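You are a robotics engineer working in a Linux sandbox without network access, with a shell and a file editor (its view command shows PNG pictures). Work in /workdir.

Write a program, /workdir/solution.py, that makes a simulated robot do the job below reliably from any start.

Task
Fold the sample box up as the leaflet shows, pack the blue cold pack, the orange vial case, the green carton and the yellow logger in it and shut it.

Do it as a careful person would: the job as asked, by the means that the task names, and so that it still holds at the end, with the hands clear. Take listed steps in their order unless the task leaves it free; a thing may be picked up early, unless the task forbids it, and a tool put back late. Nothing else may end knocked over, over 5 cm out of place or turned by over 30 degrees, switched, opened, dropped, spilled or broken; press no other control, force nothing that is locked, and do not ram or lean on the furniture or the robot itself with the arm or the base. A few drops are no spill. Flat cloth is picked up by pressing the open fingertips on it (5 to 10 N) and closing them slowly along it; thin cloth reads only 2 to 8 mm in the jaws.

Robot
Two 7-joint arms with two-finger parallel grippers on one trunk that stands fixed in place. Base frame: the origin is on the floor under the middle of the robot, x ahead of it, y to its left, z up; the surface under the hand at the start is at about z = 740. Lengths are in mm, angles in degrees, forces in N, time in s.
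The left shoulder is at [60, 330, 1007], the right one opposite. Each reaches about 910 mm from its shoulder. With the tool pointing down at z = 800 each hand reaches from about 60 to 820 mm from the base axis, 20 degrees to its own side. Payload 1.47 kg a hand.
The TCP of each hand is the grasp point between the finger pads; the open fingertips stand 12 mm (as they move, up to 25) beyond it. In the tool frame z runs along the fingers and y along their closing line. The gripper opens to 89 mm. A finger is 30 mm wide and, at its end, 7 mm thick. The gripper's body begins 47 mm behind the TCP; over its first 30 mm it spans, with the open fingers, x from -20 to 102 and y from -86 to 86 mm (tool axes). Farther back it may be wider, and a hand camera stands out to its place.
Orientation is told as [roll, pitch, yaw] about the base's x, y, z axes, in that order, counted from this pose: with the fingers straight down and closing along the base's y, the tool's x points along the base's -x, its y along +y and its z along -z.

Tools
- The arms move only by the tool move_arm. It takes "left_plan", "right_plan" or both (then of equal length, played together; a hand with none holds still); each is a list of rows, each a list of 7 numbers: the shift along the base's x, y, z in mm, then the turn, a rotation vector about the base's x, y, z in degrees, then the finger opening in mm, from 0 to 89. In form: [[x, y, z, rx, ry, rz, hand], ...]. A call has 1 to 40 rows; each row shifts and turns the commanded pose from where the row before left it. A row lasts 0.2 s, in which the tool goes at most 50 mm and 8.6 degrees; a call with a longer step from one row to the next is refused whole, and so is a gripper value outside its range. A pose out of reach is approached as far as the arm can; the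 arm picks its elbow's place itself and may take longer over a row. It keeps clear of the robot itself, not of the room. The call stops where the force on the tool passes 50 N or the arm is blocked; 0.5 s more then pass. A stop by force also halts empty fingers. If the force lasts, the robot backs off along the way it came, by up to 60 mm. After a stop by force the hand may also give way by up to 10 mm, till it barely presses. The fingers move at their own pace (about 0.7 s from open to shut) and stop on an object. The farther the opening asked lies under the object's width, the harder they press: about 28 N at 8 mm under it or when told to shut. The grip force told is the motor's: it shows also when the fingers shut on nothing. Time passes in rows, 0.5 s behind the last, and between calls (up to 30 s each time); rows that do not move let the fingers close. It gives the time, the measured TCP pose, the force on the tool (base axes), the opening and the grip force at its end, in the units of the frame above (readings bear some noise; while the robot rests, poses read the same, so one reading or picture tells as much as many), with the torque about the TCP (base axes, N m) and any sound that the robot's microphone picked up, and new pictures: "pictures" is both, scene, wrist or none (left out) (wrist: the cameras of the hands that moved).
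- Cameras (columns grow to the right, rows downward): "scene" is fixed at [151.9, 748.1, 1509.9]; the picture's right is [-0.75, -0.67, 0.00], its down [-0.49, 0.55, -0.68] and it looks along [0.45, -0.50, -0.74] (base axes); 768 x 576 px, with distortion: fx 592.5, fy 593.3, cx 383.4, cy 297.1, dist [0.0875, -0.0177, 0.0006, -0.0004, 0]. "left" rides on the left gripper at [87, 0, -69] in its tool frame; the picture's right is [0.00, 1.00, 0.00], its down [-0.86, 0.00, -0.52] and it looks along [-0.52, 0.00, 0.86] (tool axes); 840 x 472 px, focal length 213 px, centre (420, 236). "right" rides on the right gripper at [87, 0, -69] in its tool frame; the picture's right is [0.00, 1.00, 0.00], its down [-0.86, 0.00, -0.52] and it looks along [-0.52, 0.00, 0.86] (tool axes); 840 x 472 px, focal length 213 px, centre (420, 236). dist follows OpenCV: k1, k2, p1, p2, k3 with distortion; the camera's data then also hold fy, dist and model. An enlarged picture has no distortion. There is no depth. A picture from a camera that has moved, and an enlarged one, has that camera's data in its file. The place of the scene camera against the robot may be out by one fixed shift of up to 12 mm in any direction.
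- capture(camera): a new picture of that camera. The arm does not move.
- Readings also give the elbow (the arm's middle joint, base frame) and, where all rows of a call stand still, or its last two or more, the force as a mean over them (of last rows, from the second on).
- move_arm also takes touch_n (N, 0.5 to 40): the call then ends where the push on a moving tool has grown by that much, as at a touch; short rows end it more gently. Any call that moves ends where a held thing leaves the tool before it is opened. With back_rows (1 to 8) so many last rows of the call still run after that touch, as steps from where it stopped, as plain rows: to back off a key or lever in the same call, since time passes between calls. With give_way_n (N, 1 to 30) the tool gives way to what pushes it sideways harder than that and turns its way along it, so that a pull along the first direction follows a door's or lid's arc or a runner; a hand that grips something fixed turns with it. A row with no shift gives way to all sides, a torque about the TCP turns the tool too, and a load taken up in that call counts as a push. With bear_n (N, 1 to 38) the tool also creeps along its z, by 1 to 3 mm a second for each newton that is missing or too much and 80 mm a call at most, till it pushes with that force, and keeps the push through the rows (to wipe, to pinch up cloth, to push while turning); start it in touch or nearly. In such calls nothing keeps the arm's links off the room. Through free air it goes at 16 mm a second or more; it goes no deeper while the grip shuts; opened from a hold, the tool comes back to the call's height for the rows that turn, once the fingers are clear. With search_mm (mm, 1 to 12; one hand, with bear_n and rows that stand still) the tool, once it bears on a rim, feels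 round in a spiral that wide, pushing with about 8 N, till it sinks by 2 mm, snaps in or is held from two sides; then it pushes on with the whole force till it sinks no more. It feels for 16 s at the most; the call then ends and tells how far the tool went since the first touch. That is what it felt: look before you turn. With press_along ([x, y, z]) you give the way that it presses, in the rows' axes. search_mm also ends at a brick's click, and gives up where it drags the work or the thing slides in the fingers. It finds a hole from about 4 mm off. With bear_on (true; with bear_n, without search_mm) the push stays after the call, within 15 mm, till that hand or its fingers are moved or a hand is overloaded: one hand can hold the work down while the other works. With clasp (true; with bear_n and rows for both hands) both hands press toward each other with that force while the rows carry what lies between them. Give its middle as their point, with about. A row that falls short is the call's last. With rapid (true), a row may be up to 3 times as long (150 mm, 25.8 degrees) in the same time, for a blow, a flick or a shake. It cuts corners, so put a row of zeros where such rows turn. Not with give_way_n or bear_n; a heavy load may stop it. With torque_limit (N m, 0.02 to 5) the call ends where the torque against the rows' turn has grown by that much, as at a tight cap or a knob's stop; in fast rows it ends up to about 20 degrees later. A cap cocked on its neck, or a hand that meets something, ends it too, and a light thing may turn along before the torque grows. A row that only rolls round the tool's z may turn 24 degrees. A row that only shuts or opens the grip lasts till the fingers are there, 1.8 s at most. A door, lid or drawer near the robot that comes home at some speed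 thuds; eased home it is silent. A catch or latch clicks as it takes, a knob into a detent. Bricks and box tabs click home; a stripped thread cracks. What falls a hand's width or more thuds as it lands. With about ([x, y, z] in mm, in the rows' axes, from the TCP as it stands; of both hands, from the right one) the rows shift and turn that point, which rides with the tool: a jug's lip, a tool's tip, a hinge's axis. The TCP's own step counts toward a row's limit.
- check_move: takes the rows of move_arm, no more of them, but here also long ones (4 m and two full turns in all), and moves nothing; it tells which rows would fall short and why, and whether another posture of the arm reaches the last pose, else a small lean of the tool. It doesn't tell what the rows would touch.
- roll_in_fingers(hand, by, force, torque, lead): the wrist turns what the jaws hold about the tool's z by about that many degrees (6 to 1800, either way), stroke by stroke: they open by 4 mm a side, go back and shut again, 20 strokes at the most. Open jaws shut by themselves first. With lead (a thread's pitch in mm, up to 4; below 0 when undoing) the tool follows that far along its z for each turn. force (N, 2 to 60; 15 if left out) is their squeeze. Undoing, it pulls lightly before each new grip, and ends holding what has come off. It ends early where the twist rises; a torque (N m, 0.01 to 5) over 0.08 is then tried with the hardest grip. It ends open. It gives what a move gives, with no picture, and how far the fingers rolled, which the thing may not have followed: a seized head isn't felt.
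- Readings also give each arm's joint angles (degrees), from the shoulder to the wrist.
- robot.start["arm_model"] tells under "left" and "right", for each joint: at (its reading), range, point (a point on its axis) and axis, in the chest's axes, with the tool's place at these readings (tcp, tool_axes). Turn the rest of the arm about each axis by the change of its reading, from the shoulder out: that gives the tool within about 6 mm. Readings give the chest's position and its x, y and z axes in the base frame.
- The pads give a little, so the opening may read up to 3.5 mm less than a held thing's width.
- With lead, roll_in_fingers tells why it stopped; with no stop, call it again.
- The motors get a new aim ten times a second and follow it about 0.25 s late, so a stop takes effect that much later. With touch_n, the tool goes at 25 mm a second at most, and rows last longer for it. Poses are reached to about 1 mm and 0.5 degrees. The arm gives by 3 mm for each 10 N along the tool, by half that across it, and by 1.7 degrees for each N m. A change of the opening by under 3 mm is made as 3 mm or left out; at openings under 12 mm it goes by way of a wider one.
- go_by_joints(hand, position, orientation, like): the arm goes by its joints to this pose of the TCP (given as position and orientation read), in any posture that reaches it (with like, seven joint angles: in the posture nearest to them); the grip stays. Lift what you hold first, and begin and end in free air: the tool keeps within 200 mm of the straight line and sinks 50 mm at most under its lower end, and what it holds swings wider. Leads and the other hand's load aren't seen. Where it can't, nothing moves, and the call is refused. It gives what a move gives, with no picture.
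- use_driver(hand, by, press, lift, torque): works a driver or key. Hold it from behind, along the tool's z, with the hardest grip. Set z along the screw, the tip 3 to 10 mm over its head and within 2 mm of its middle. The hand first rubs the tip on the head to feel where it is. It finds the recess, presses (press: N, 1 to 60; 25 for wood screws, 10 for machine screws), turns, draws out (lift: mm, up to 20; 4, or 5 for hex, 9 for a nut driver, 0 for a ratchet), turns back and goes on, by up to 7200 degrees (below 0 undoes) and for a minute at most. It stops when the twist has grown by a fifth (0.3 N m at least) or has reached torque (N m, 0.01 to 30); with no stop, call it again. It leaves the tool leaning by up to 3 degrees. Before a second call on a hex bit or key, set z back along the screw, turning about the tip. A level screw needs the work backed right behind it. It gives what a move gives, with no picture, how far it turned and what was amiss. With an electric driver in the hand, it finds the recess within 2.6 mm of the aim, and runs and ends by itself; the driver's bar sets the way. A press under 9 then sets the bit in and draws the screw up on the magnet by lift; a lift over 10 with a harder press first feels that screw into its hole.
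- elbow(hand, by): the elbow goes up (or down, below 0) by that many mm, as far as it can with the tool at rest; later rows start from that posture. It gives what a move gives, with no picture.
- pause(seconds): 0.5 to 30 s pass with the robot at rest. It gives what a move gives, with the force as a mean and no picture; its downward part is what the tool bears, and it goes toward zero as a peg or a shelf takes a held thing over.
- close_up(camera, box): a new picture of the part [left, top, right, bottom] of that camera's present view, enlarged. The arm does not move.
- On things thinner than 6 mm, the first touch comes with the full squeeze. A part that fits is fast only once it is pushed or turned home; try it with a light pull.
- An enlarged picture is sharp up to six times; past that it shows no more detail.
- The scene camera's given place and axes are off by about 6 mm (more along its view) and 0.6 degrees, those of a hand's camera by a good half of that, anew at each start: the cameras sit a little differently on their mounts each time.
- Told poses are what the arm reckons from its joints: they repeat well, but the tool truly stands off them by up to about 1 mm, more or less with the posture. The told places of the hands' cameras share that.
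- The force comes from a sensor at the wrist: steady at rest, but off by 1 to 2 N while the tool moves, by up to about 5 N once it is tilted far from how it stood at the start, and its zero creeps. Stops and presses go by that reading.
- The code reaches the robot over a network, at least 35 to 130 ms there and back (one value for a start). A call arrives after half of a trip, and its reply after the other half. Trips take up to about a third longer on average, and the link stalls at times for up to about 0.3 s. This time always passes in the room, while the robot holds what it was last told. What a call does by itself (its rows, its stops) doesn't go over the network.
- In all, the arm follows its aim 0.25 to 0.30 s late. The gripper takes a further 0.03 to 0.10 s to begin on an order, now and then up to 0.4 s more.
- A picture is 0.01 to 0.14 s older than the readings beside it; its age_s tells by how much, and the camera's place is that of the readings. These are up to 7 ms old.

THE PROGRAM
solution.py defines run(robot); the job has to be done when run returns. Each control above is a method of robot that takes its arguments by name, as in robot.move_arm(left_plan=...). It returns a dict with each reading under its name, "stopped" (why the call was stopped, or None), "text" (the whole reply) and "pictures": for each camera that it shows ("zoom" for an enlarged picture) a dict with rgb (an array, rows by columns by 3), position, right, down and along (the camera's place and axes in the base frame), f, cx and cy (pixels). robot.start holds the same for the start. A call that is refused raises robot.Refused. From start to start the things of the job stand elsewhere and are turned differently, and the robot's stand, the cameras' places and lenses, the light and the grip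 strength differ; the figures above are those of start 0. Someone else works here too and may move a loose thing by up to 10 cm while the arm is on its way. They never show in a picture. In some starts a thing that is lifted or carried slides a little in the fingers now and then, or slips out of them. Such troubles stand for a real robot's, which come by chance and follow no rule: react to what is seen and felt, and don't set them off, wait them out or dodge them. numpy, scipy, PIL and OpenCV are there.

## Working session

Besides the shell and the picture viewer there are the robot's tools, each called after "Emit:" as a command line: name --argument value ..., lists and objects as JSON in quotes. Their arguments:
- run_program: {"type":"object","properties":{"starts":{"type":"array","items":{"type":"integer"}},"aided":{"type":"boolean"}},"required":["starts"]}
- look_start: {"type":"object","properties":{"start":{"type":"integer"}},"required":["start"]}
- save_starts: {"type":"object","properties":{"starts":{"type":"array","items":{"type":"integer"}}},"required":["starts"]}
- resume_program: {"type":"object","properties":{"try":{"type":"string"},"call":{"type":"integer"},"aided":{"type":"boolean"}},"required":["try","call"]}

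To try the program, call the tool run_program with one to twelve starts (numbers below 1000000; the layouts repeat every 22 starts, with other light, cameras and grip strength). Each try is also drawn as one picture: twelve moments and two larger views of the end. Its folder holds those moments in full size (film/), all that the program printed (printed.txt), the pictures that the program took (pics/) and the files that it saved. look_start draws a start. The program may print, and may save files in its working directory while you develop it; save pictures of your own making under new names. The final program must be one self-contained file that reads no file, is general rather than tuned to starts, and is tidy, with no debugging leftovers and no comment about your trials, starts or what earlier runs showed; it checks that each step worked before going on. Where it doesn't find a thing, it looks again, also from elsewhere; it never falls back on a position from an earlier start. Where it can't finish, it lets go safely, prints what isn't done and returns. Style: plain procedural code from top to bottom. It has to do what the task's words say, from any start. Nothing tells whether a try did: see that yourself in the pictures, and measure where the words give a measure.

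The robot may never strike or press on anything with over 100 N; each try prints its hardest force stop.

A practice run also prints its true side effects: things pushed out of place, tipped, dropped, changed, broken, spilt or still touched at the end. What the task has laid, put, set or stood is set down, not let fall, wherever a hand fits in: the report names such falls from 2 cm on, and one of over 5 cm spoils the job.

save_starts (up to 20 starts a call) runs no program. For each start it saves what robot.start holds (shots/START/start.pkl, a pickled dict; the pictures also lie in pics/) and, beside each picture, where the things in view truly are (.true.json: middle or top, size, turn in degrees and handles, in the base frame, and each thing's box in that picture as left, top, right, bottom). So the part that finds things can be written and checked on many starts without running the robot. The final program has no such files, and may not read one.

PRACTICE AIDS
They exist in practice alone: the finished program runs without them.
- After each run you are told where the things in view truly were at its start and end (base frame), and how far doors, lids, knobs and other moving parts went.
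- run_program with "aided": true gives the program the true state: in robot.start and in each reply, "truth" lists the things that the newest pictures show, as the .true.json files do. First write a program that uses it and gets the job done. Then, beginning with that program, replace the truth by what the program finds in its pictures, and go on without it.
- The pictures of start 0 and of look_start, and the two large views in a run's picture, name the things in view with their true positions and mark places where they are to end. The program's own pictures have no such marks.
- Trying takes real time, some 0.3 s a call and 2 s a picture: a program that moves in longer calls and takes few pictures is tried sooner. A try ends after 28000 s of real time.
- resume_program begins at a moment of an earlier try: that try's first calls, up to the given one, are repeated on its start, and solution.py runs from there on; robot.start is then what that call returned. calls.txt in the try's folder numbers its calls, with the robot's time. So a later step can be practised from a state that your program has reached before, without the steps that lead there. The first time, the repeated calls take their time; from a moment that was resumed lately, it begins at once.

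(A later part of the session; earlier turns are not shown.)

```bash
cd /workdir; cat dev/p1_core.py dev/p2_vision.py
```

```text
"""Fold the sample box, pack its four things and shut it.

Box frame: u across the blank, v toward the lid, z up from the table; origin in the middle of the base.
A pose is (x, y, z, yaw, lean_x, lean_y, opening); the lean tells where the wrist stands off the vertical.
"""
import re
from itertools import product
from types import SimpleNamespace

import cv2
import numpy as np
from scipy.optimize import least_squares
from scipy.spatial.transform import Rotation

DOWN = np.diag([-1.0, 1.0, -1.0])
SIDE = {"left": 1, "right": -1}
SHOULDER = {"left": np.array([60.0, 330.0]), "right": np.array([60.0, -330.0])}

CAMERA_OUT = {"left": 270, "right": -270}  # yaw that turns a hand's camera away from the other hand
PARKING = {"left": (450.0, 500.0), "right": (480.0, -150.0)}
REACH = 708.0  # mm from shoulder to wrist that the arm is asked for at most
TABLE = 740.0

state = SimpleNamespace(robot=None, now={}, aim={}, carried=None, clicked=False, mount={hand: np.zeros(6) for hand in SIDE},
                        top=None, free=None, box=None, folds={}, loose=set())


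class Failed(Exception):
    """A step could not be done."""


# ---------------------------------------------------------------- geometry

def turn(x, y, z):
    return Rotation.from_rotvec([x, y, z], degrees=True).as_matrix()


def unit(angle):
    return np.array([np.cos(np.radians(angle)), np.sin(np.radians(angle))])


def heading(vector):
    return np.degrees(np.arctan2(vector[1], vector[0]))


def wrap(angle, period=360):
    return (angle + period / 2) % period - period / 2


def axes(pose):
    return turn(-pose[5], pose[4], 0) @ turn(0, 0, pose[3]) @ DOWN


def tip_length(opening):
    return np.interp(opening, [0, 20, 45, 60, 70, 89], [25, 25, 23, 20.5, 18, 12])


def tip_pose(point, yaw, opening, lean=(0, 0), finger=None):
    """Pose with the fingertips' middle at point, or the pad edge of the finger lying toward `finger`."""
    pose = np.array([0, 0, 0, yaw, *lean, opening], float)
    tool = axes(pose)
    across = 0 if finger is None else np.sign(tool[:2, 1] @ finger) * opening / 2
    pose[:3] = point - tool @ [0, across, tip_length(opening)]
    return pose


def box_axes():
    return turn(0, 0, state.box[2])


def box_point(u, v, z):
    return np.array([*state.box[:2], TABLE]) + box_axes() @ [u, v, z]


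def in_box(points):
    """(u, v) of points given in the base frame."""
    return (points[..., :2] - state.box[:2]) @ box_axes()[:2, :2]


def box_pose(point, yaw, opening, lean=(0, 0), finger=None):
    """tip_pose with everything given in the box frame."""
    flat = box_axes()[:2, :2]
    return tip_pose(box_point(*point), yaw + state.box[2], opening, flat @ lean,
                    None if finger is None else flat @ finger)


def shifted(pose, x=0.0, y=0.0, z=0.0):
    return pose + [x, y, z, 0, 0, 0, 0]


def opened(pose, opening):
    return np.array([*pose[:6], opening])


def at_least(pose, height):
    return shifted(pose, z=max(0.0, TABLE + height - pose[2]))


def carried_along(pose, was, now):
    """The pose that stands to the box at `now` as this one did at `was`."""
    spin = turn(0, 0, now[2] - was[2])[:2, :2]
    return np.array([*(spin @ (pose[:2] - was[:2]) + now[:2]), pose[2], pose[3] + now[2] - was[2], *(spin @ pose[4:6]), pose[6]])


def stretch(hand, pose):
    """How far the wrist stands from the shoulder."""
    return np.linalg.norm(pose[:3] - 272 * axes(pose)[:, 2] - [*SHOULDER[hand], 1007])


def within_reach(hand, pose):
    """The pose, leant about its fingertips toward the shoulder if the arm is too short for it."""
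    tip = pose[:3] + tip_length(pose[6]) * axes(pose)[:, 2]
    toward = unit(heading(SHOULDER[hand] - pose[:2]))
    for extra in range(30):
        leant = tip_pose(tip, pose[3], pose[6], pose[4:6] + extra * toward)
        if stretch(hand, leant) < REACH + 8:
            break
    return leant


# ---------------------------------------------------------------- moving

def note(reply):
    state.now.update(reply)
    state.clicked |= bool(re.search(r"heard:.*click", reply.get("text", "")))
    return reply


def measured(hand):
    """The hand's pose as read; its yaw is counted on as the wrist is wound."""
    position = np.array(state.now[hand + "_position"])
    tool = Rotation.from_euler("xyz", state.now[hand + "_orientation"], degrees=True).as_matrix()
    lean = np.degrees(np.arccos(min(1, tool[2, 2]))) * unit(heading(tool[:2, 2]))
    yaw = heading((turn(lean[1], -lean[0], 0) @ tool)[:2, 0])
    wound = SIDE[hand] * (state.now[hand + "_joint angles"][6] + 180) + heading(position[:2] - SHOULDER[hand])
    opening = state.aim[hand][6] if hand in state.aim else round(state.now[hand + "_grip_width"])
    return np.array([*position, wound + wrap(yaw - wound), *lean, opening])


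def force(hand):
    return np.array(state.now[hand + "_ft_force"])


def move(hand, *poses, step=45.0, loaded=False, still=0, **options):
    """Go through the poses; returns why the arm stopped early, if it did.

    With loaded, the way starts at the last aim, so that a push is kept up. The robot also halts
    when card that was only pressed or pushed leaves the fingers; from there the way is taken up again.
    """
    last = state.aim[hand] if loaded else measured(hand)
    poses = [within_reach(hand, pose) for pose in poses]
    rows, ahead = [], []
    for index, pose in enumerate(poses):
        change = pose - last
        swing = abs(change[3]) + np.hypot(*change[4:6])
        count = int(max(1, np.ceil(np.linalg.norm(change[:3]) / step), np.ceil(swing / 8)))
        for goal in np.linspace(last, pose, count + 1)[1:]:
            spin = Rotation.from_matrix(axes(goal) @ axes(last).T).as_rotvec(degrees=True)
            rows.append([*map(float, goal[:3] - last[:3]), *map(float, spin), float(pose[6])])
            ahead.append(poses[index:])
            last = goal
    rows += [[0.0] * 6 + [float(last[6])]] * still
    state.aim[hand] = last
    for first in range(0, len(rows), 40):
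        reply = note(state.robot.move_arm(**{hand + "_plan": rows[first:first + 40]}, **options))
        why = reply["stopped"] or ("out of reach" if "out of reach" in reply["text"] else None)
        if why:
            state.aim[hand] = measured(hand)
            row = re.search(r"row (\d+)", why)
            if row and "held thing" in why and state.carried is None:
                rest = ahead[first + int(row[1]) - 1:]
                return move(hand, *(rest[0] if rest else [last]), step=step, still=still, **options)
            return why
    return None


def touch(hand, way, newtons=2.0, step=1.5):
    """Creep along way until the tool meets something; tells whether it did."""
    return move(hand, shifted(measured(hand), *way), step=step, touch_n=newtons) is not None


def grip(hand, opening, loaded=False):
    move(hand, opened(state.aim[hand] if loaded else measured(hand), opening), loaded=loaded)


def glide(hand, *poses, **options):
    """A move through free air."""
    if move(hand, *poses, **options):
        raise Failed("the %s arm was stopped on its way" % hand)


def rise(hand, height):
    glide(hand, at_least(measured(hand), height))


def travel(hand, pose, height=110.0):
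    """Go up, over and down to the pose."""
    start = measured(hand)
    height = max(height, min(start[2], pose[2]) - TABLE)
    way = [opened(at_least(start, height), start[6])] if start[2] < TABLE + height - 1 else []
    way += [at_least(pose, height)] if pose[2] < TABLE + height - 1 else []
    glide(hand, *way, pose)


def park(hand):
    pose = measured(hand)
    travel(hand, tip_pose(np.array([*PARKING[hand], TABLE + 200]), pose[3], pose[6]), height=130)


def unfold_arm(hand, pose):
    """Bring the arm to a pose in free air, elbow up and in line with the hand."""
    bearing = heading(pose[:2] - SHOULDER[hand])
    like = [-SIDE[hand] * bearing, 20, 0, 100, 0, 60, SIDE[hand] * (pose[3] - bearing) - 180]
    orientation = Rotation.from_matrix(axes(pose) @ DOWN).as_euler("xyz", degrees=True)
    note(state.robot.go_by_joints(hand=hand, position=pose[:3].tolist(), orientation=orientation.tolist(),
                                  like=[float(angle) for angle in like]))
    state.aim[hand] = measured(hand)


def wait(seconds):
    note(state.robot.pause(seconds=seconds))


# ---------------------------------------------------------------- the blank and the things

def blank_panels():
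    """name: (parent, a point of the crease, the way out from the crease, outline), all in the flat blank."""
    def strip(v0, half0, v1, half1):
        return [(-half0, v0), (half0, v0), (half1, v1), (-half1, v1)]

    panels = {"base": (None, (0, 0), (0, 1), strip(-81.5, 101.5, 81.5, 101.5)),
              "front wall": ("base", (0, -81.5), (0, -1), strip(-81.5, 103, -134.5, 103)),
              "wall top": ("front wall", (0, -134.5), (0, -1), strip(-134.5, 103, -141.5, 103)),
              "inner wall": ("wall top", (0, -141.5), (0, -1), strip(-141.5, 98.5, -192.5, 95.5)),
              "back wall": ("base", (0, 81.5), (0, 1), strip(81.5, 101.5, 134.5, 101.5)),
              "lid": ("back wall", (0, 134.5), (0, 1), strip(134.5, 97, 288, 97)),
              "flap": ("lid", (0, 288), (0, 1), strip(288, 92, 330, 80))}
    side = np.array([(101.5, -76.5), (154, -76.5), (154, 76.5), (101.5, 76.5)])
    ear = np.array([(104.5, 76.5), (152, 76.5), (152, 116.5), (142, 137.5), (104.5, 137.5)])
    wing = np.array([(97, 139), (118, 152), (132, 169), (141, 191), (141, 262.5), (97, 279.5)])
    for sign, name in FLANK.items():
        panels[name + " side"] = ("base", (101.5 * sign, 0), (sign, 0), side * [sign, 1])
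        panels[name + " wing"] = ("lid", (97 * sign, 0), (sign, 0), wing * [sign, 1])
        for end, which in END.items():
            panels["%s %s ear" % (name, which)] = (name + " side", (0, 78 * end), (0, end), ear * [sign, end])
    return {name: SimpleNamespace(parent=parent, crease=np.array([*crease, 0.0]), axis=np.cross([*out, 0], [0, 0, 1]),
                                  outline=np.c_[outline, np.zeros(len(outline))])
            for name, (parent, crease, out, outline) in panels.items()}


def thing(name, size, place, squeeze, *colours):
    """Each colour tells from log(red / green) and log(blue / green) which pixels may show the thing; a second one is for glare."""
    return SimpleNamespace(name=name, size=np.array(size, float), place=np.array(place, float), squeeze=squeeze,
                           colours=colours, at=None, packed=False, gripped=0.0, misses=0)


FLANK, END = {-1: "near", 1: "far"}, {-1: "front", 1: "back"}
PANELS = blank_panels()
THINGS = [thing("blue cold pack", (85, 50, 20), (-41, 30), 7, lambda red, blue: (blue - red > 0.33) & (blue > 0.08)),
          thing("orange vial case", (80, 40, 22), (43, -28), 7, lambda red, blue: red > 0.22 + 0.3 * abs(blue)),
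          thing("green carton", (75, 35, 22), (-42, -31), 4, lambda red, blue: (red < -0.36) & (blue < -0.2),
                lambda red, blue: (red < -0.265) & (blue < -0.14)),
          thing("yellow logger", (62, 34, 18), (45, 35), 7, lambda red, blue: (red > 0) & (blue < np.minimum(-0.44, -0.16 - 2 * red)))]


def panel_frames(box, folds):
    """Each panel's (rotation, shift) from the flat blank into the base frame."""
    frames = {None: (turn(0, 0, box[2]), np.array([*box[:2], TABLE + 1.5]))}
    for name, part in PANELS.items():
        rotation, shift = frames[part.parent]
        if folds.get(name):
            fold = turn(*(part.axis * folds[name]))
            rotation, shift = rotation @ fold, shift + rotation @ (part.crease - fold @ part.crease)
        frames[name] = rotation, shift
    return frames


# ---------------------------------------------------------------- pictures

MAP_CORNER, MAP_SIZE = np.array([100.0, -700.0]), np.array([900, 1500])


def take_view(hand):
    """A new picture of the hand's camera as colour ratios, balanced on the grey gripper and then on the green table."""
    picture = note(state.robot.capture(camera=hand))["pictures"][hand]
    rgb = cv2.GaussianBlur(picture["rgb"].astype(np.float32), (0, 0), 0.7) + 3
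    grey = np.median(rgb[425:465, 300:540], axis=(0, 1))
    rgb *= 130 / grey
    rgb[390:] = 1
    red, blue, lit = np.log(rgb[..., 0] / rgb[..., 1]), np.log(rgb[..., 2] / rgb[..., 1]), rgb.max(axis=2) > 45
    greenish = lit & (abs(red + 0.2) < 0.11) & (abs(blue + 0.12) < 0.14)
    if greenish.mean() > 0.02:
        red, blue = red - np.median(red[greenish]) - 0.19, blue - np.median(blue[greenish]) - 0.15
    return SimpleNamespace(hand=hand, red=red, blue=blue, lit=lit, tinted=rgb.max(axis=2) > 25, tan=red - 0.5 * blue,
                           table=lit & (abs(red + 0.19) < 0.09) & (abs(blue + 0.15) < 0.1),
                           white=(rgb[..., 1] > 135) & (abs(red) < 0.1) & (abs(blue) < 0.12),
                           eye=np.array(picture["position"], float), f=picture["f"],
                           axes=np.array([picture[key] for key in ("right", "down", "along")], float),
                           centre=np.array([picture["cx"], picture["cy"]]) - 0.5)


def camera(view):
    """Place and axes of the view's camera, put right by what is known of its mount."""
    mount = state.mount[view.hand]
    return view.eye + mount[:3] @ view.axes, turn(*mount[3:]) @ view.axes


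def project(view, points):
    eye, frame = camera(view)
    seen = (points - eye) @ frame.T
    return view.centre + view.f * seen[..., :2] / np.maximum(seen[..., 2:], 1e-3)


def on_plane(view, pixels, height=0.0):
    """Where the pixels' rays meet a level plane that high above the table."""
    eye, frame = camera(view)
    rays = (pixels - view.centre) / view.f @ frame[:2] + frame[2]
    return eye[:2] + rays[..., :2] * (TABLE + height - eye[2]) / np.minimum(rays[..., 2:], -1e-3)


def sample(image, pixels):
    pixels = np.clip(pixels, -9, 9999).astype(np.float32)
    return cv2.remap(image.astype(np.float32), pixels[..., 0], pixels[..., 1], cv2.INTER_LINEAR)


def from_above(view, image, cell):
    """The image laid on the table, as a map with x down its rows."""
    x, y = np.mgrid[:MAP_SIZE[0]:cell, :MAP_SIZE[1]:cell] + MAP_CORNER[:, None, None]
    return sample(image, project(view, np.dstack([x, y, np.full_like(x, TABLE)])))


def card_shadow(view, box, folds, cell):
    """Map of the part of the table that the card hides from the camera."""
    eye = camera(view)[0]
    mask = np.zeros(-(-MAP_SIZE // cell), np.uint8)
    frames = panel_frames(box, folds)
    for name, part in PANELS.items():
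        rays = part.outline @ frames[name][0].T + frames[name][1] - eye
        spots = eye[:2] + rays[:, :2] * (TABLE + 1.5 - eye[2]) / np.minimum(rays[:, 2:], -20)
        cv2.fillConvexPoly(mask, np.round((spots - MAP_CORNER)[:, ::-1] * 16 / cell).astype(np.int32), 1, shift=4)
    return mask


# ---------------------------------------------------------------- finding the box

def rough_fit(view, starts, scanned=()):
    """Move the model, and swing the scanned panels, till it covers the most card and the least table."""
    evidence = from_above(view, (view.lit & (view.tan > 0.24)) - 0.3 * (view.lit & (view.tan < 0.12)) - view.table, 3)

    def score(box, folds):
        return cv2.mean(evidence * card_shadow(view, box, folds, 3))[0]

    def climb(box, folds):
        best = score(box, folds)
        for step in (32, 16, 8, 4, 2):
            while True:
                near = [box + step * sign * way for way in np.diag([1, 1, 0.25]) for sign in (1, -1)]
                scores = [score(other, folds) for other in near]
                if max(scores) <= best + 1e-5:
                    break
                best, box = max(scores), near[int(np.argmax(scores))]
        return best, box

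    folds = dict(state.folds)
    for _ in range(2 if scanned else 1):
        starts = [max((climb(np.array(start, float), folds) for start in starts), key=lambda found: found[0])[1]]
        for name in scanned:
            was = state.folds[name]
            angles = np.arange(was + 40, -110 if name.endswith(" ear") else was - 41, -4)
            folds[name] = max(angles, key=lambda angle: score(starts[0], {**folds, name: angle}) - 4e-6 * min(40, abs(angle - was)))
    return starts[0], folds


def outline_matches(view, box, folds, reach):
    """For points on the model's silhouette, the card's edge within `reach` pixels across it.

    Returns {panel: (points in the flat blank, edge pixels, edge normals)}.
    """
    frames, mask = panel_frames(box, folds), card_shadow(view, box, folds, 1)
    offsets = np.arange(-reach - 3, reach + 3.1, 0.5)
    matches = {}
    for name, part in PANELS.items():
        def pixels(points):
            return project(view, points @ frames[name][0].T + frames[name][1])

        sides = [np.linspace(a, b, 2 + int(np.linalg.norm(b - a) / 4))
                 for a, b in zip(part.outline, np.roll(part.outline, 1, axis=0))]
        points = np.vstack([side[1:-1] for side in sides])
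        along = pixels(np.vstack([side[2:] for side in sides])) - pixels(points)
        normals = along[:, ::-1] * [1, -1] / np.maximum(np.linalg.norm(along, axis=1), 1e-9)[:, None]
        for_out = np.sum(normals * (pixels(points) - pixels(0.9 * points + 0.1 * part.outline.mean(axis=0))), axis=1)
        normals *= np.sign(for_out)[:, None]
        points[:, 2] = 1.5 * np.sign(np.sum(normals * (pixels(points + [0, 0, 1]) - pixels(points)), axis=1))
        line = pixels(points)[:, None] + offsets[:, None] * normals[:, None]
        outside = on_plane(view, pixels(points) + 3 * normals, 1.5) - MAP_CORNER
        tan, lit = sample(view.tan, line), sample(view.lit, line)
        drop = np.maximum(tan[:, 4:-8] - tan[:, 8:-4], 0) * (tan[:, :-12] > 0.24) * (tan[:, 12:] < 0.14) * (lit[:, 12:] > 0.9)
        weight = drop ** 4 * (abs(np.arange(drop.shape[1]) - np.argmax(drop, axis=1)[:, None]) <= 3)
        found = (drop.max(axis=1) > 0.1) & (sample(mask, outside[:, None, ::-1])[:, 0] < 0.5)
        if found.any():
            across = weight[found] @ offsets[6:-6] / weight[found].sum(axis=1)
            matches[name] = points[found], pixels(points[found]) + across[:, None] * normals[found], normals[found]
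    return matches


def fine_fit(views, box, folds, calibrated=()):
    """Fit place, folds and the mounts of the calibrated hands' cameras to the card's edges.

    Returns the place, the folds and the edges' misses in pixels.
    """
    names = sorted(state.loose)
    prior = np.array([*box, *[folds[name] for name in names], *np.zeros(6 * len(calibrated))])
    slack = np.array([8, 8, 3] + [5] * len(names) + [3, 3, 3, 0.4, 0.4, 0.4] * len(calibrated))

    def unpack(values):
        state.mount.update(zip(calibrated, values[3 + len(names):].reshape(-1, 6)))
        return values[:3], {**folds, **dict(zip(names, values[3:]))}

    def misses(values):
        frames = panel_frames(*unpack(values))
        gaps = [np.sum((project(view, points @ frames[name][0].T + frames[name][1]) - edge) * normals, axis=1)
                for view, found in zip(views, matches) for name, (points, edge, normals) in found.items()]
        return np.concatenate([*gaps, (values - prior) / slack])

    values = prior
    for reach in (10, 6, 3):
        matches = [outline_matches(view, *unpack(values), reach) for view in views]
        values = least_squares(misses, values, loss="cauchy", f_scale=reach / 4, x_scale=slack, max_nfev=15).x
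    gaps = misses(values)[:-len(prior)]
    return *unpack(values), gaps


def misfit(view, box, folds):
    """Areas (mm2) of table seen where the model has card, and of card seen beside the model.

    The things and the brown drawings on the white leaflet are left out.
    """
    def grown(mask, by):
        return cv2.dilate(mask.astype(np.uint8), np.ones((by, by))) > 0

    things = np.any([colour(view.red, view.blue) for item in THINGS for colour in item.colours], axis=0)
    elsewhere = ~grown(cv2.medianBlur(things.astype(np.uint8), 5), 19)
    leaflet = np.zeros(things.shape, np.uint8)
    for outline in cv2.findContours(cv2.medianBlur(view.white.astype(np.uint8), 5), cv2.RETR_EXTERNAL, cv2.CHAIN_APPROX_SIMPLE)[0]:
        cv2.fillConvexPoly(leaflet, cv2.convexHull(outline), 1)
    shadow = card_shadow(view, box, folds, 3) > 0
    bare, card = (from_above(view, ~grown(~(mask & elsewhere), 5), 3)
                  for mask in (view.table, view.lit & (view.tan > 0.26) & ~grown(leaflet, 15)))
    return 9 * bare[~grown(~shadow, 7)].sum(), 9 * card[grown(shadow, 19) & ~grown(shadow, 7)].sum()


def box_agrees(view, box, folds, gaps):
    return np.sum(abs(gaps) < 1.5) > max(40, 0.6 * len(gaps)) and max(misfit(view, box, folds)) < 500


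def see_box(hand, scanned=()):
    """Bring the model up to date with one picture; tells whether the two agree."""
    view = take_view(hand)
    nearby = [state.box + [*(60 * unit(way)), spin] for way in range(0, 360, 90) for spin in (-15, 15)]
    for starts, swung in (([state.box], scanned), ([state.box], sorted(state.loose)), (nearby, scanned)):
        guess = rough_fit(view, starts, swung)
        box, folds, gaps = fine_fit([view], *guess)
        if box_agrees(view, box, folds, gaps):
            state.box = box
            state.folds.update({name: folds[name] for name in swung})
            return True
    return False


def look_at_box(hand, *scanned):
    """Find the box and the scanned folds anew: from where the hand is, then from higher up."""
    for _ in range(3):
        if see_box(hand, scanned):
            return
        glide(hand, shifted(measured(hand), z=50))
    raise Failed("the box does not look as it should by now")


def approach(hand, pose, *scanned, height=110.0):
    """Look at the box from above the pose, then go down to where the pose is by that look."""
    was = state.box
    travel(hand, at_least(pose, height), height)
    look_at_box(hand, *scanned)
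    travel(hand, carried_along(pose, was, state.box), height)


# ---------------------------------------------------------------- finding the things

def frame_of(at):
    """The axes of a thing lying at (x, y, heading, height of its middle, pitch, roll)."""
    return Rotation.from_euler("ZYX", at[[2, 4, 5]], degrees=True).as_matrix()


def middle_of(at):
    return np.array([at[0], at[1], TABLE + at[3]])


def corners(item, at, inset=0.0):
    cube = np.mgrid[-0.5:1, -0.5:1, -0.5:1].reshape(3, -1).T * (item.size - 2 * inset)
    return cube @ frame_of(at).T + middle_of(at)


def floor_at(spot):
    """The tray's floor stands above the table by the thickness of the card."""
    return 3.0 * np.all(abs(in_box(spot)) < [100, 80])


def lying_flat(item, spot, angle):
    return np.array([*spot[:2], angle, floor_at(spot) + item.size[2] / 2, 0, 0])


def is_flat(item):
    return item.at is not None and not item.at[4:].any()


def patches(view, item, colour):
    """(place on the table, hull) of each patch of that colour that might be the thing, the biggest first."""
    mask = (colour(view.red, view.blue) & view.tinted).astype(np.uint8)
    mask = cv2.morphologyEx(cv2.medianBlur(mask, 3), cv2.MORPH_CLOSE, np.ones((5, 5)))
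    for outline in sorted(cv2.findContours(mask, cv2.RETR_EXTERNAL, cv2.CHAIN_APPROX_SIMPLE)[0], key=cv2.contourArea, reverse=True):
        hull = cv2.convexHull(outline)[:, 0]
        spots = on_plane(view, hull, item.size[2] / 2).astype(np.float32)
        middle = (spots.min(axis=0) + spots.max(axis=0)) / 2
        if 0.25 < cv2.contourArea(spots) / np.prod(item.size[:2]) < 7 and cv2.pointPolygonTest(state.top, middle.tolist(), True) > -20:
            yield middle, hull


def fit_block(item, seen, starts, free):
    """Fit the thing's rounded block to (view, hull) pairs by the first `free` numbers of its place; returns (miss, place)."""
    ways = unit(np.arange(0, 360, 15))
    scales = [(middle_of(starts[0]) - view.eye) @ view.axes[2] / view.f for view, _ in seen]

    def misses(values):
        block = corners(item, np.r_[values[1:], starts[0][free:]], 3)
        gaps = [scale * (np.max(project(view, block) @ ways, axis=0) - np.max(hull @ ways, axis=0))
                for scale, (view, hull) in zip(scales, seen)]
        sunk = max(0.0, TABLE + 1 - block[:, 2].min())
        return np.r_[np.concatenate(gaps) + values[0], values[0] - 2, [sunk] * 4 * (free > 3)]

    best = min((least_squares(misses, [2, *start[:free]], loss="soft_l1", max_nfev=20) for start in starts), key=lambda fit: fit.cost)
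    return np.sqrt(np.mean(best.fun ** 2)) + 0.3 * abs(best.x[0] - 2), np.r_[best.x[1:], starts[0][free:]]


def best_fit(fits, most):
    return min((fit for fit in fits if fit[0] < most), key=lambda fit: fit[0], default=(None, None))[1]


def sight(view, item):
    """Where the thing lies, if the view shows it lying flat."""
    return best_fit([fit_block(item, [(view, hull)], [lying_flat(item, spot, angle) for angle in (0, 60, 120)], 3)
                     for colour in item.colours for spot, hull in patches(view, item, colour)], 2.8)


def views_from(hand, stands):
    """One view from each (x, y, height, yaw), taken only when it is asked for."""
    for x, y, height, yaw in stands:
        travel(hand, tip_pose(np.array([x, y, TABLE + height]), yaw, 89))
        yield take_view(hand)


BLANK_STANDS = [(550, 200, 180, 90), (560, 200, 140, 180), (540, 220, 180, 270)]
THING_STANDS = [(560, -20, 200, -90), (620, -150, 240, -180), (560, -150, 240, -270)]
SPARE_STANDS = [(680, -250, 170, -130), (460, -300, 170, -230), (560, 40, 200, -180), (520, -80, 260, -30)]


def study(item, spot):
    """Make out from three views how the thing at the spot lies, tilted or not; None if it is not there."""
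    views = list(views_from("right", [(*(spot + 30 * unit(way) - [32, 0]), 120, -180) for way in (60, 180, 300)]))
    flat = [lying_flat(item, spot, angle) for angle in (0, 60, 120)]
    tilts = [(0, 0), (45, 0), (-45, 0), (0, 45), (0, -45), (0, 90), (85, 0)]
    fits = []
    for colour in item.colours:
        hulls = [next((hull for middle, hull in patches(view, item, colour) if np.linalg.norm(middle - spot) < 70), None) for view in views]
        seen = [(view, hull) for view, hull in zip(views, hulls) if hull is not None]
        if len(seen) > 1:
            miss, at = fit_block(item, seen, [start + [0, 0, 0, 15, *tilt] for start in flat for tilt in tilts], 6)
            level = abs(frame_of(at)[2, 2]) > 0.985 and at[3] < flat[0][3] + 9
            fits += [fit_block(item, seen, flat, 3)] + [(miss + 0.6, at)] * (not level)
    return best_fit(fits, 4.0)


def find_thing(item):
    """Search the table and the tray for a patch of the thing's colour that proves to be the thing."""
    for view in views_from("right", THING_STANDS + SPARE_STANDS):
        for spot, _ in [patch for colour in item.colours for patch in patches(view, item, colour)][:2]:
            item.at = study(item, spot)
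            if item.at is not None:
                return
    raise Failed("the %s was not found" % item.name)


def map_table(views):
    """Keep a map of where the table is bare, and the outline of the top that the blank lies on."""
    seen = np.max([from_above(view, view.table, 4) for view in views], axis=0) > 0.5
    state.free = cv2.morphologyEx(seen.astype(np.uint8), cv2.MORPH_OPEN, np.ones((5, 5)))
    blank = cv2.dilate(card_shadow(views[0], state.box, state.folds, 4), np.ones((7, 7)))
    parts = cv2.connectedComponents(state.free | blank)[1]
    cells = np.argwhere(state.free * (parts == parts[blank > 0][0]))
    if len(cells) < 1000:
        raise Failed("the table was not seen")
    state.top = cv2.convexHull((cells * 4 + MAP_CORNER).astype(np.float32))[:, 0]


def survey():
    """See the blank from all sides, which also tells how the cameras sit on their mounts, and find the things."""
    for hand in SIDE:
        unfold_arm(hand, tip_pose(np.array([*PARKING[hand], TABLE + 240]), CAMERA_OUT[hand], 89))
    state.folds = dict.fromkeys(PANELS, 0.0)
    for shift in ([0, 0, 0, 0], [-40, 70, 40, 20], [30, -50, 20, -20]):
        views = list(views_from("left", np.add(BLANK_STANDS, shift)))
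        park("left")
        views += views_from("right", np.add(THING_STANDS, shift))
        park("right")
        for view in views[:3]:
            guess = rough_fit(view, [(570, 170, yaw) for yaw in range(-45, 300, 45)])
            box, folds, gaps = fine_fit(views, *guess, calibrated=list(SIDE))
            if all(box_agrees(each, box, folds, gaps) for each in views):
                state.box = np.array([*box[:2], wrap(box[2] - 90) + 90])
                map_table(views)
                for item in THINGS:
                    item.at = next((at for at in (sight(each, item) for each in views[:2:-1]) if at is not None), None)
                    if item.at is None:
                        find_thing(item)
                return
            state.mount = {hand: np.zeros(6) for hand in SIDE}
    raise Failed("the flat box was not found")
```

```bash
cd /workdir; cat dev/p3_things.py dev/p4_fold.py
```

```text
# ---------------------------------------------------------------- handling the things

LOW, HIGH = 34.0, 72.0  # heights at which a thing is carried over the other things, and over the tray's walls


def tray_stands():
    return state.folds["front wall"] > 80


def clearance(item, pose):
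    """The least gap between the fingers in that pose and the other things or the tray's walls."""
    walls = [((0, -78), (206, 10)), ((0, 81), (206, 10)), ((105, 0), (10, 160)), ((-105, 0), (10, 160))] * tray_stands()
    blocks = [(np.array([*box_point(*middle, 0)[:2], state.box[2], 27.5, 0, 0]), np.array([*size, 55])) for middle, size in walls]
    blocks += [(other.at, other.size) for other in THINGS if other is not item]
    rises = np.arange(0, 64, 3)
    profile = [(0, 0), *zip(np.interp(rises, [0, 11, 45, 52, 63], [7, 13, 14, 22, 45]), rises)]
    points = np.array([(x, side * (pose[6] / 2 + out), tip_length(pose[6]) - up)
                       for x in range(-16, 17, 8) for side in (1, -1) for out, up in profile]) @ axes(pose).T + pose[:3]
    return min(np.max(abs((points - middle_of(at)) @ frame_of(at)) - size / 2, axis=1).min() for at, size in blocks)


def plain_grasp(item):
    """The pose that has a flat thing's sides between the pads. A far one is reached by leaning along it, and turns as they close."""
    bearing = heading(item.at[:2] - SHOULDER["right"])
    skew = wrap(item.at[2] - bearing, 180)
    for lean in range(0, 48, 3):
        along = bearing + skew - np.clip(skew, -0.5 * lean, 0.5 * lean) * (abs(skew) > 40)
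        tip = [*(item.at[:2] + 0.15 * lean * unit(along)), TABLE + floor_at(item.at) + 4 + 16 * np.sin(np.radians(lean))]
        pose = tip_pose(np.array(tip), along - 180, item.size[1], -lean * unit(along))
        if stretch("right", pose) < REACH:
            return opened(pose, item.size[1] + 13 + 0.7 * abs(along - bearing - skew))
    raise Failed("the %s lies out of reach" % item.name)


def other_grasps(item):
    """Upright grasps across any of the thing's axes, for one that lies tilted or hemmed in; the most promising first."""
    frame, bearing = frame_of(item.at), heading(item.at[:2] - SHOULDER["right"])
    found = []
    for axis, shift, depth, spare in product((1, 0, 2), (0, 0.28, -0.28), (7, 1), (13, 6)):
        across, lengthways = heading(frame[:, axis]), int(axis == 0)
        span = np.ptp(corners(item, item.at)[:, :2] @ unit(across))
        if abs(frame[2, axis]) < 0.72 and span < 87:
            tip = middle_of(item.at) + shift * item.size[lengthways] * frame[:, lengthways] - [0, 0, depth]
            tip[2] = max(tip[2], TABLE + floor_at(item.at) + 4)
            pose = opened(tip_pose(tip, bearing + wrap(across + 90 - bearing, 180) - 180, item.size[axis]), min(89, span + spare))
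            merit = min(clearance(item, pose), 4) + 0.2 * (pose[6] - span + depth) - 4 * abs(shift) - 8 * abs(frame[2, axis]) - (axis != 1)
            found.append((merit, pose, item.size[axis], is_flat(item) and axis == 1 and not shift))
    return [grasp[1:] for grasp in sorted(found, key=lambda grasp: -grasp[0])]


def choose_grasp(item):
    """The pose, the width between the pads, and whether the thing can be packed as it is then held."""
    if is_flat(item):
        pose = plain_grasp(item)
        if pose[4:6].any() or item.misses % 4 < 2 and clearance(item, pose) > 2:
            return pose, item.size[1], not pose[4:6].any()
    grasps = other_grasps(item)
    return grasps[item.misses % len(grasps)]


def locate(item):
    """Look at the thing from just above, following it if it lies elsewhere by now."""
    for _ in range(4):
        if not is_flat(item):
            break
        was = item.at
        travel("right", opened(shifted(plain_grasp(item), z=78), 89))
        item.at = sight(take_view("right"), item)
        if item.at is not None and np.linalg.norm(item.at[:2] - was[:2]) < 25 and abs(wrap(item.at[2] - was[2], 180)) < 20:
            return
    find_thing(item)


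def holds(item):
    """Tells whether the thing is between the fingers; if not, its place is unknown and the hand is taken clear."""
    held = abs(state.now["right_grip_width"] - item.gripped + 1) < 5 and state.now["right_finger_force"] > 1.5
    state.carried = item if held else None
    if not held:
        item.at = None
        grip("right", min(89, max(state.now["right_grip_width"], item.gripped + 6)))
        rise("right", 125)
    return held


def take(item, pose, width):
    """Close the fingers on the thing; tells whether they have it."""
    item.gripped = width
    travel("right", at_least(pose, 110))
    glide("right", shifted(pose, z=36 if is_flat(item) and clearance(item, pose) > 8 else 60))
    if not move("right", pose, step=5, touch_n=4):
        grip("right", width - item.squeeze)
    item.misses += 1
    if holds(item):
        item.misses = 0
    return item.misses == 0


def carry(item, *goals):
    """Take the held thing up to each goal's height and then across to it; tells whether it is still held."""
    for index, goal in enumerate(goals):
        here = measured("right")
        stopped = move("right", shifted(here, z=max(0, goal[2] - here[2])), opened(goal, here[6]), step=30)
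        if not holds(item):
            return False
        if stopped and "held thing" in stopped:
            return carry(item, *goals[index:])
        if stopped:
            raise Failed("the way of the %s is blocked" % item.name)
    return True


def set_down(item, pose, above=LOW):
    """Lower the thing to about the pose, till it is felt to stand, and let it go; tells whether it was held till then."""
    if not carry(item, shifted(pose, z=above)):
        return False
    touch("right", (0, 0, -above - 8), 4, step=3)
    if not holds(item):
        return False
    state.carried = None
    grip("right", min(89, item.gripped + 7))
    here = measured("right")
    clear = shifted(here, *(-40 * axes(here)[:, 2]))
    glide("right", clear, at_least(clear, 110))
    return True


def area_map(points):
    """Map of the table within the hull of the points."""
    spots = np.round((points[:, :2] - MAP_CORNER)[:, ::-1] / 4).astype(np.int32)
    return cv2.fillConvexPoly(np.zeros_like(state.free), cv2.convexHull(spots), 1) > 0


def footprint(item, margin):
    return area_map(corners(item, item.at, inset=-margin))


def swept(places, margin, names=tuple(PANELS)):
    """Map of the table that these panels of the flat blank cover on its way through the places, and that far round them."""
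    outline = np.vstack([PANELS[name].outline for name in names])
    covered = np.any([area_map(outline @ turn(0, 0, yaw).T + [x, y, 0])
                      for was, now in zip(places, places[1:]) for x, y, yaw in np.linspace(was, now, 16)], axis=0)
    return cv2.distanceTransform((~covered).astype(np.uint8), cv2.DIST_L2, 5) * 4 <= margin


def free_spot(item, taken):
    """The nearest place within easy reach with room for the thing and the fingers."""
    bare = ((state.free > 0) | footprint(item, 16)) & ~taken
    for other in THINGS:
        if other is not item and not other.packed:
            bare &= ~footprint(other, 4)
    room = cv2.distanceTransform(bare.astype(np.uint8), cv2.DIST_L2, 5) * 4
    cells = np.moveaxis(np.indices(room.shape), 0, -1) * 4 + MAP_CORNER
    room *= abs(np.linalg.norm(cells - SHOULDER["right"], axis=2) - 530) < 150
    if room.max() < 44:
        raise Failed("there is no room to put the %s aside" % item.name)
    spots = cells[room >= min(room.max(), 64)]
    return spots[np.argmin(np.linalg.norm(spots - item.at[:2], axis=1))]


def levelled(item, pose, spot):
    """The pose over the spot that turns a thing, grasped tilted in this pose, as far toward flat as the hand can lean."""
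    x, y, z = frame_of(item.at)[:, 2] @ axes(pose)
    bearing = heading(spot - SHOULDER["right"])
    tilt = np.clip(wrap(heading([-z, -x]) + 15, 180) - 15, -42, 25)
    lean = 42 * unit(bearing - 90) if abs(y) > 0.7 else tilt * unit(bearing)
    return np.array([*spot, pose[2], bearing - 180, *lean, pose[6]])


def lay_aside(item, taken):
    """Lay the held thing flat on a free spot of the table. Over walls it goes high enough to swing down in the fingers."""
    start, spot = measured("right"), free_spot(item, taken)
    block = corners(item, item.at) - start[:3]
    over = shifted(start, *(spot - item.at[:2]), LOW)
    goal = over.copy() if is_flat(item) else levelled(item, start, spot)
    goal[2] = TABLE - (block @ axes(start) @ axes(goal).T)[:, 2].min()
    high = tray_stands() or not is_flat(item)
    if carry(item, at_least(over, high * (82 + np.linalg.norm(block, axis=1).max()))) and set_down(item, goal, HIGH if high else LOW):
        state.free |= footprint(item, 16) & area_map(state.top) & ~taken
        item.at = lying_flat(item, spot, item.at[2]) if is_flat(item) else None


def put_aside(item, taken):
    """Move the thing to a free spot, if it lies in the way or cannot be packed from where it is."""
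    def awkward():
        return not is_flat(item) or (taken & footprint(item, 0)).any() or not choose_grasp(item)[2]

    for _ in range(10):
        if awkward():
            locate(item)
        if not awkward():
            return
        if take(item, *choose_grasp(item)[:2]):
            lay_aside(item, taken)
    raise Failed("the %s could not be put aside" % item.name)


def slide_in_fingers(item):
    """How far the thing, held high over the tray, has slid toward the hand's camera, as its near end shows."""
    view, pose = take_view("right"), measured("right")
    masks = [cv2.medianBlur((colour(view.red, view.blue) & view.tinted).astype(np.uint8), 5) for colour in item.colours]
    ends = [((on_plane(view, outline[:, 0], HIGH) - pose[:2]) @ axes(pose)[:2, 0]).max() for mask in masks
            for outline in cv2.findContours(mask, cv2.RETR_EXTERNAL, cv2.CHAIN_APPROX_SIMPLE)[0] if cv2.contourArea(outline) > 2500]
    return np.clip(min(ends) + 1.5 - item.size[0] / 2, -15, 15) if ends else 0.0


def bring_in(item):
    """Carry the held thing low to the tray and endways over its front wall, then turn it and set it down in its place."""
    def pose(u, v, height, yaw):
        return box_pose((u, v, height + 4), yaw, item.size[1])

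    start, lane = measured("right"), 0.6 * item.place[0]
    endways = -90 if start[3] > -180 else -270
    off_wall = shifted(start, *(box_axes() @ [0, min(0, -145 - in_box(start)[1]), LOW]))
    way = [] if floor_at(item.at) else [off_wall, pose(lane, -145, LOW, endways)]
    if not carry(item, *way, pose(lane, 0, HIGH, endways)):
        return False
    goal = pose(item.place[0] - slide_in_fingers(item), item.place[1], 3, -180)
    if not (carry(item, pose(lane, 0, LOW + 3, endways)) and set_down(item, goal)):
        return False
    item.at = lying_flat(item, goal, state.box[2])
    return True


def look_at_tray():
    travel("right", box_pose((0, -15, 140), -180, 89))
    look_at_box("right", *state.loose & {"back wall"})


def lies_well(item):
    """Flat in its place, and clear of where the lid's wings and flap come down."""
    inside = np.all(abs(in_box(corners(item, item.at)) - [0, 2]) < [88, 64])
    return is_flat(item) and inside and np.linalg.norm(in_box(item.at) - item.place) < 9


def pack(item):
    """Set the thing down in its place in the tray, anew if it slips or is seen to lie badly."""
    for _ in range(12):
        if not item.packed:
            look_at_tray()
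        locate(item)
        if item.packed and lies_well(item):
            return
        item.packed = False
        pose, width, ready = choose_grasp(item)
        if not take(item, pose, width):
            continue
        if ready:
            item.packed = bring_in(item)
        else:
            lay_aside(item, swept([state.box, state.box], 30, ("base", "flap")))
    raise Failed("the %s could not be packed" % item.name)


# ---------------------------------------------------------------- folding

ACROSS, ALONG = np.array([1.0, 0.0]), np.array([0.0, 1.0])
OTHER = {"left": "right", "right": "left"}
GIVE = 0.6  # mm that a fingertip yields sideways for each newton


def holder(hand, u, v, lean=25, turned=0):
    """Pose of a shut hand that is about to hold the card down, leaning away from the other hand."""
    return box_pose((u, v, 22), CAMERA_OUT[hand] + turned, 0, lean * unit(90 * SIDE[hand] + turned))


def hold(hand, pose):
    """Press the card on the table. The push is slanted to make up for the way the arm bends under it."""
    slant = 0.3 * unit(heading(SHOULDER[hand] - pose[:2])) * (stretch(hand, pose) / REACH) ** 2
    approach(hand, pose, height=130)
    for newtons in (31, 28, 25):
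        if touch(hand, (0, 0, -24), 4) and not move(hand, still=4, bear_n=newtons, bear_on=True, press_along=[*slant, -1]):
            return
        rise(hand, pose[2] - TABLE)
    raise Failed("the card could not be held down")


def flap(name, crease, inward, length, yaw, spring=1.5, most=173, curl=0.04):
    """A panel to be folded.

    It pushes back on the finger with `spring` N at least, can go over by `most` degrees,
    and gets shorter by `curl` mm for each degree that it is lifted by its edge.
    """
    return SimpleNamespace(name=name, crease=np.array(crease, float), inward=np.array(inward, float), length=length, yaw=yaw,
                           spring=spring, most=most, curl=curl)


def flap_pose(part, out, z, opening, tilt):
    """Pose with the working pad's edge `out` mm outside the crease and z above the table."""
    return box_pose((*(part.crease - out * part.inward), z), part.yaw, opening, -tilt * part.inward, -part.inward)


def flap_contact(part, angle):
    """Where the pad's edge stands (out, z) to hold the flap at that angle."""
    cos, sin = unit(angle)
    below = np.interp(angle, [45, 90], [10, 14])
    if angle <= 90:
        return part.length * cos + np.interp(angle, [45, 90], [-5, 0]), max(1.0, part.length * sin - below)
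    radius = part.length - below
    return radius * cos + 1.5 * sin, 1.5 + radius * sin - 1.5 * cos


def pry(hand, part):
    """Lift a flat flap by the pad's friction on its edge, far enough for it to stay off the table."""
    def push():
        felt = force(hand) - free
        return -felt @ inward - 0.35 * max(0.0, felt[2]) * (measured(hand)[2] < TABLE + 16)

    for attempt in range(10):
        squeeze, low = 13.5 + 0.5 * min(attempt, 4), (0.5, 0.0, 1.1)[attempt % 3]
        approach(hand, flap_pose(part, part.length + 6, 6, 89, 3), *state.loose & {part.name}, height=105)
        if attempt and state.folds[part.name] > 14:
            return
        move(hand, still=2)
        inward, free, held_at = box_axes() @ [*part.inward, 0], force(hand), measured(OTHER[hand])[:2]
        way = [flap_pose(part, part.length + out, z, 89, 3) for out, z in ((6, low), (0, low), (-5, low - 1))]
        move(hand, *way, step=3, still=3)
        for _ in range(3):
            if 1.5 < push() < squeeze - 1.2:
                move(hand, shifted(state.aim[hand], *(GIVE * (squeeze - push()) * inward)), loaded=True, step=3, still=3)
        if push() < 2:
            continue
        angles = 44 * np.linspace(0, 1, 11) ** 1.5
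        radii = part.length - GIVE * squeeze - part.curl * angles
        arc = [shifted(state.aim[hand], *((radii[0] - radius * cos) * inward + [0, 0, (radius + 3) * sin]))
               for radius, cos, sin in zip(radii, *unit(angles))]
        move(hand, *arc, loaded=True, still=3)
        lifted = push() > 1.8
        move(hand, shifted(state.aim[hand], *(-40 * inward)), loaded=True, step=12)
        state.box = state.box + [*(measured(OTHER[hand])[:2] - held_at), 0]
        state.loose.add(part.name)
        if lifted:
            state.folds[part.name] = 15.0
            return
    raise Failed("the %s would not come off the table" % part.name)


def push_up(hand, part, angle):
    """Push a flap over to the angle, prying it off the table first if need be; returns the way back."""
    angles = np.linspace(10, angle, int(angle / 6))
    for _ in range(3):
        if state.folds[part.name] < 8:
            pry(hand, part)
        way = [flap_pose(part, *flap_contact(part, a), 60 if a < 70 else 30, 5) for a in angles]
        outside = flap_pose(part, part.length + 8, 30, 60, 5)
        if np.linalg.norm(measured(hand)[:2] - outside[:2]) > 55 or measured(hand)[2] > TABLE + 100:
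            travel(hand, outside, height=105)
        glide(hand, outside, still=2)
        free = force(hand)
        glide(hand, shifted(outside, z=-28.5), *way, still=2)
        if np.linalg.norm(force(hand) - free) >= part.spring:
            return [pose for pose, a in zip(way, angles) if a >= 0.5 * angle][::-2]
        state.folds[part.name] = 0.0
    raise Failed("the %s slips off the finger" % part.name)


def set_fold(hand, part, angle, seconds, least, stand):
    """Fold the flap to the angle and keep it there, so that its crease sets before it springs back.

    That is done again, further and longer, till the flap is seen from `stand` to rest at `least` degrees or more.
    """
    riders = [name for name, panel in PANELS.items() if panel.parent == part.name]
    for _ in range(4):
        back = push_up(hand, part, angle)
        wait(seconds)
        glide(hand, *back, shifted(back[-1], z=60), loaded=True)
        state.folds[part.name] = 0.57 * angle - 2
        state.loose.update(riders)
        travel(hand, box_pose(stand, part.yaw, 89))
        look_at_box(hand, part.name, *riders)
        if state.folds[part.name] >= least:
            return
        angle, seconds = min(part.most, angle + 2 + 1.5 * (least - state.folds[part.name])), min(30, 1.5 * seconds)
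    raise Failed("the %s keeps springing back" % part.name)


def side_wall(sign, facing=1):
    return flap(FLANK[sign] + " side", (101.5 * sign, 20 * facing), -sign * ACROSS, 52.5, 180 + 90 * facing)


def carry_box(hand, *places):
    """Slide the box, pinched by a wall, through the places (x, y, yaw)."""
    start, was = shifted(measured(hand), z=1.5), state.box
    stops = [was, *places]
    way = [carried_along(start, was, place) for first, last in zip(stops, stops[1:])
           for place in np.linspace(first, last, 2 + int(abs(last[2] - first[2]) / 4))[1:]]
    glide(hand, *way, step=20)
    state.box = np.array(places[-1], float)


def work_places():
    """The blank's way to where both hands reach all of it; one that lies the wrong way round is swung lid toward the robot."""
    edge = state.top[:, 0].min()
    x = np.clip(edge + 85, 525, 550)
    y = np.interp(x, [525, 550], [232, 212])
    swing = [(max(500, edge + 60), y, yaw) for yaw in (state.box[2], 0) if state.box[2] > 60]
    return [np.array(place, float) for place in (*swing, (x, y, 0))]


def clear_the_way():
    places = work_places()
    taken = swept([state.box, *places], 6) | swept(places[-1:] * 2, 40)
    for item in sorted(THINGS, key=lambda each: each.at[1]):
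        put_aside(item, taken)


def stands_at(place):
    return np.linalg.norm(state.box[:2] - place[:2]) < 35 and abs(wrap(state.box[2] - place[2])) < 10


def slide_blank():
    """Stand the nearer side up where the blank lies, and slide the blank by it."""
    facing = 1 if state.box[2] < 90 else -1
    turned = 90 * (facing - 1) - 0.5 * wrap(state.box[2], 180)
    short = np.clip(stretch("right", holder("right", 0, -50 * facing, turned=turned)) - REACH, 0, 35)
    hold("right", holder("right", -short * facing, -50 * facing, turned=turned))
    part = side_wall(-facing, facing)
    push_up("left", part, 90)
    glide("left", box_pose((*part.crease, 30), part.yaw, 10), loaded=True)
    grip("left", 0)
    state.folds[part.name] = 55.0
    park("right")
    carry_box("left", *work_places())
    glide("left", box_pose((*(part.crease - 22 * part.inward), 30), part.yaw, 64), step=6, still=2)
    travel("left", box_pose((0, 60, 130), 270, 89))
    look_at_box("left", part.name)


def bring_to_work_place():
    for _ in range(3):
        slide_blank()
        if stands_at(work_places()[-1]):
            return
    raise Failed("the blank could not be slid to its place")


def raise_sides():
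    hold("right", holder("right", 0, -50))
    for sign in FLANK:
        set_fold("left", side_wall(sign), 164.5 + 1.5 * sign, 10, 87, (0, 50, 110))
        state.folds[FLANK[sign] + " front ear"] = state.folds[FLANK[sign] + " back ear"]


def sweep_ear(hand, sign, angle):
    """Sweep an ear from that angle round its crease with the inner finger, then squeeze it toward its wall."""
    end = SIDE[hand]

    def pose(u, v, opening, z=10.0):
        return box_pose((sign * u, end * v, z), CAMERA_OUT[hand], opening, 15 * end * ALONG, -sign * ACROSS)

    folds = np.linspace(np.clip(angle - 35, -110, -40), -10, 6)
    behind = [pose(114.5 - 46 * sin, 66 + 46 * cos, 20) for cos, sin in map(unit, folds)]
    way = []
    for fold in np.linspace(0, 120, 11):
        cos, sin = unit(fold)
        u = 102.5 - 44 * sin + np.interp(fold, [0, 70, 110], [14, 7, -3])
        way.append(pose(u, 93 + 44 * cos, max(20, 5 * np.ceil((126 - u) / 5))))
    squeeze = [pose(103 - opening, v, opening) for opening, v in ((32, 58), (24, 52), (20, 50))]
    travel(hand, shifted(behind[0], z=60))
    glide(hand, *behind, *way, *squeeze, still=2)
    wait(3)
    clear = pose(70, 98, 60)
    glide(hand, way[-1], way[-3], clear, shifted(clear, z=80), loaded=True)


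def fold_two_ears(hand):
    """The left hand does the back ears and the right hand the front ears, till neither is seen to stand out."""
    ears = {"%s %s ear" % (FLANK[sign], END[SIDE[hand]]): sign for sign in (1, -1)}
    for _ in range(7):
        travel(hand, box_pose((0, 80 * SIDE[hand], 120), CAMERA_OUT[hand], 89))
        look_at_box(hand, *ears)
        name = next((name for name in ears if state.folds[name] < 60), None)
        if name is None:
            state.folds.update(dict.fromkeys(ears, 90.0))
            state.loose -= set(ears)
            return
        sweep_ear(hand, ears[name], state.folds[name])
        state.folds[name] = 90.0
    raise Failed("the %s would not stay in" % name)


def fold_ears():
    fold_two_ears("left")
    park("right")
    hold("left", holder("left", 0, 58, lean=12))
    fold_two_ears("right")


def roll_inner_wall(part):
    """The leading finger rolls the inner wall over the ears while the other comes to back the front wall."""
    outline = np.array([[0, 0], [7, 0], [13, 11]]) @ turn(0, 0, 25)[:2, :2].T

    def leading(crease, angle, radius):
        along, normal = unit(180 - angle), unit(270 - angle)
        v, z = crease + radius * along + (1.5 + np.max(-outline @ normal)) * normal
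        return box_pose((0, v, z), -180, 55, -25 * ALONG, ALONG)

    rising = [leading(np.array([-81.5, 1.5]), angle, 92) for angle in np.linspace(35, 90, 8)]
    curling = [leading(np.array([-80.0, 54.5]), angle, 39) for angle in np.linspace(100, 180, 9)]
    travel("right", shifted(rising[0], *(box_axes() @ [0, -25, 0])), height=150)
    glide("right", *rising, *curling)
    for z, opening, tilt in ((36, 45, 25), (33, 41, 12), (31, 36, 0), (23, 30, 0), (12, 29, 0)):
        move("right", flap_pose(part, 1, z, opening, tilt), loaded=True, step=4)
    for attempt in range(4):
        for out, z, opening in ((1, -attempt, 26), (1, 8, 18), (-3.5, 8, 0)):
            move("right", flap_pose(part, out, z, opening, 0), loaded=True, step=4, still=2)
        if state.now["right_grip_width"] < 13:
            grip("right", 22)
            return
    raise Failed("the inner wall would not go home")


def press_tabs_home():
    """Pinch the wall and stroke it down, which leads the tabs into their slots, then press on its top; till they are heard to click."""
    for _ in range(4):
        glide("right", box_pose((0, -78, 34), -180, 22))
        grip("right", 0)
        move("right", still=6, bear_n=26, press_along=[0, 0, -1])
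        move("right", shifted(measured("right"), z=14))
        grip("right", 30)
        rise("right", 105)
        glide("right", box_pose((0, -77, 72), -180, 0), still=2)
        touch("right", (0, 0, -22), 4)
        move("right", still=6, bear_n=28, press_along=[0, 0, -1])
        rise("right", 125)
        if state.clicked:
            return
        grip("right", 22)
    raise Failed("the tabs would not click into their slots")


def close_front():
    part = flap("front wall", (0, -81.5), ALONG, 111, -180, spring=0, most=92, curl=0.2)
    set_fold("right", part, 92, 10, 26, (0, -100, 140))
    state.clicked = False
    roll_inner_wall(part)
    press_tabs_home()
    state.loose.clear()
    state.folds.update(dict.fromkeys(("near side", "far side", "front wall", "wall top", "inner wall"), 90.0))
    park("left")
    look_at_tray()


def slide_tray():
    """Slide the tray by its front wall to where the right hand reaches the lid, unless it stands there."""
    place = work_places()[-1] - [0, 120, 0]
    for _ in range(4):
        if stands_at(place):
            return
        travel("right", box_pose((0, -78, 30), -180, 40))
        grip("right", 0)
        carry_box("right", place)
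        grip("right", 40)
        look_at_tray()
    raise Failed("the tray could not be slid to its place")


def lid_wing(sign, v):
    return flap(FLANK[sign] + " wing", (97 * sign, v), -sign * ACROSS, 44, 270)


def fold_wings_and_flap():
    """The right hand holds the lid down while the left one creases its three flaps."""
    slide_tray()
    hold("right", holder("right", 0, 168))
    for sign in FLANK:
        pry("left", lid_wing(sign, 215))
        set_fold("left", lid_wing(sign, 245), 170, 8, 89, (0, 270, 110))
    set_fold("left", flap("flap", (0, 288), -ALONG, 42, 180), 120, 3, 50, (0, 265, 110))
    park("right")
```

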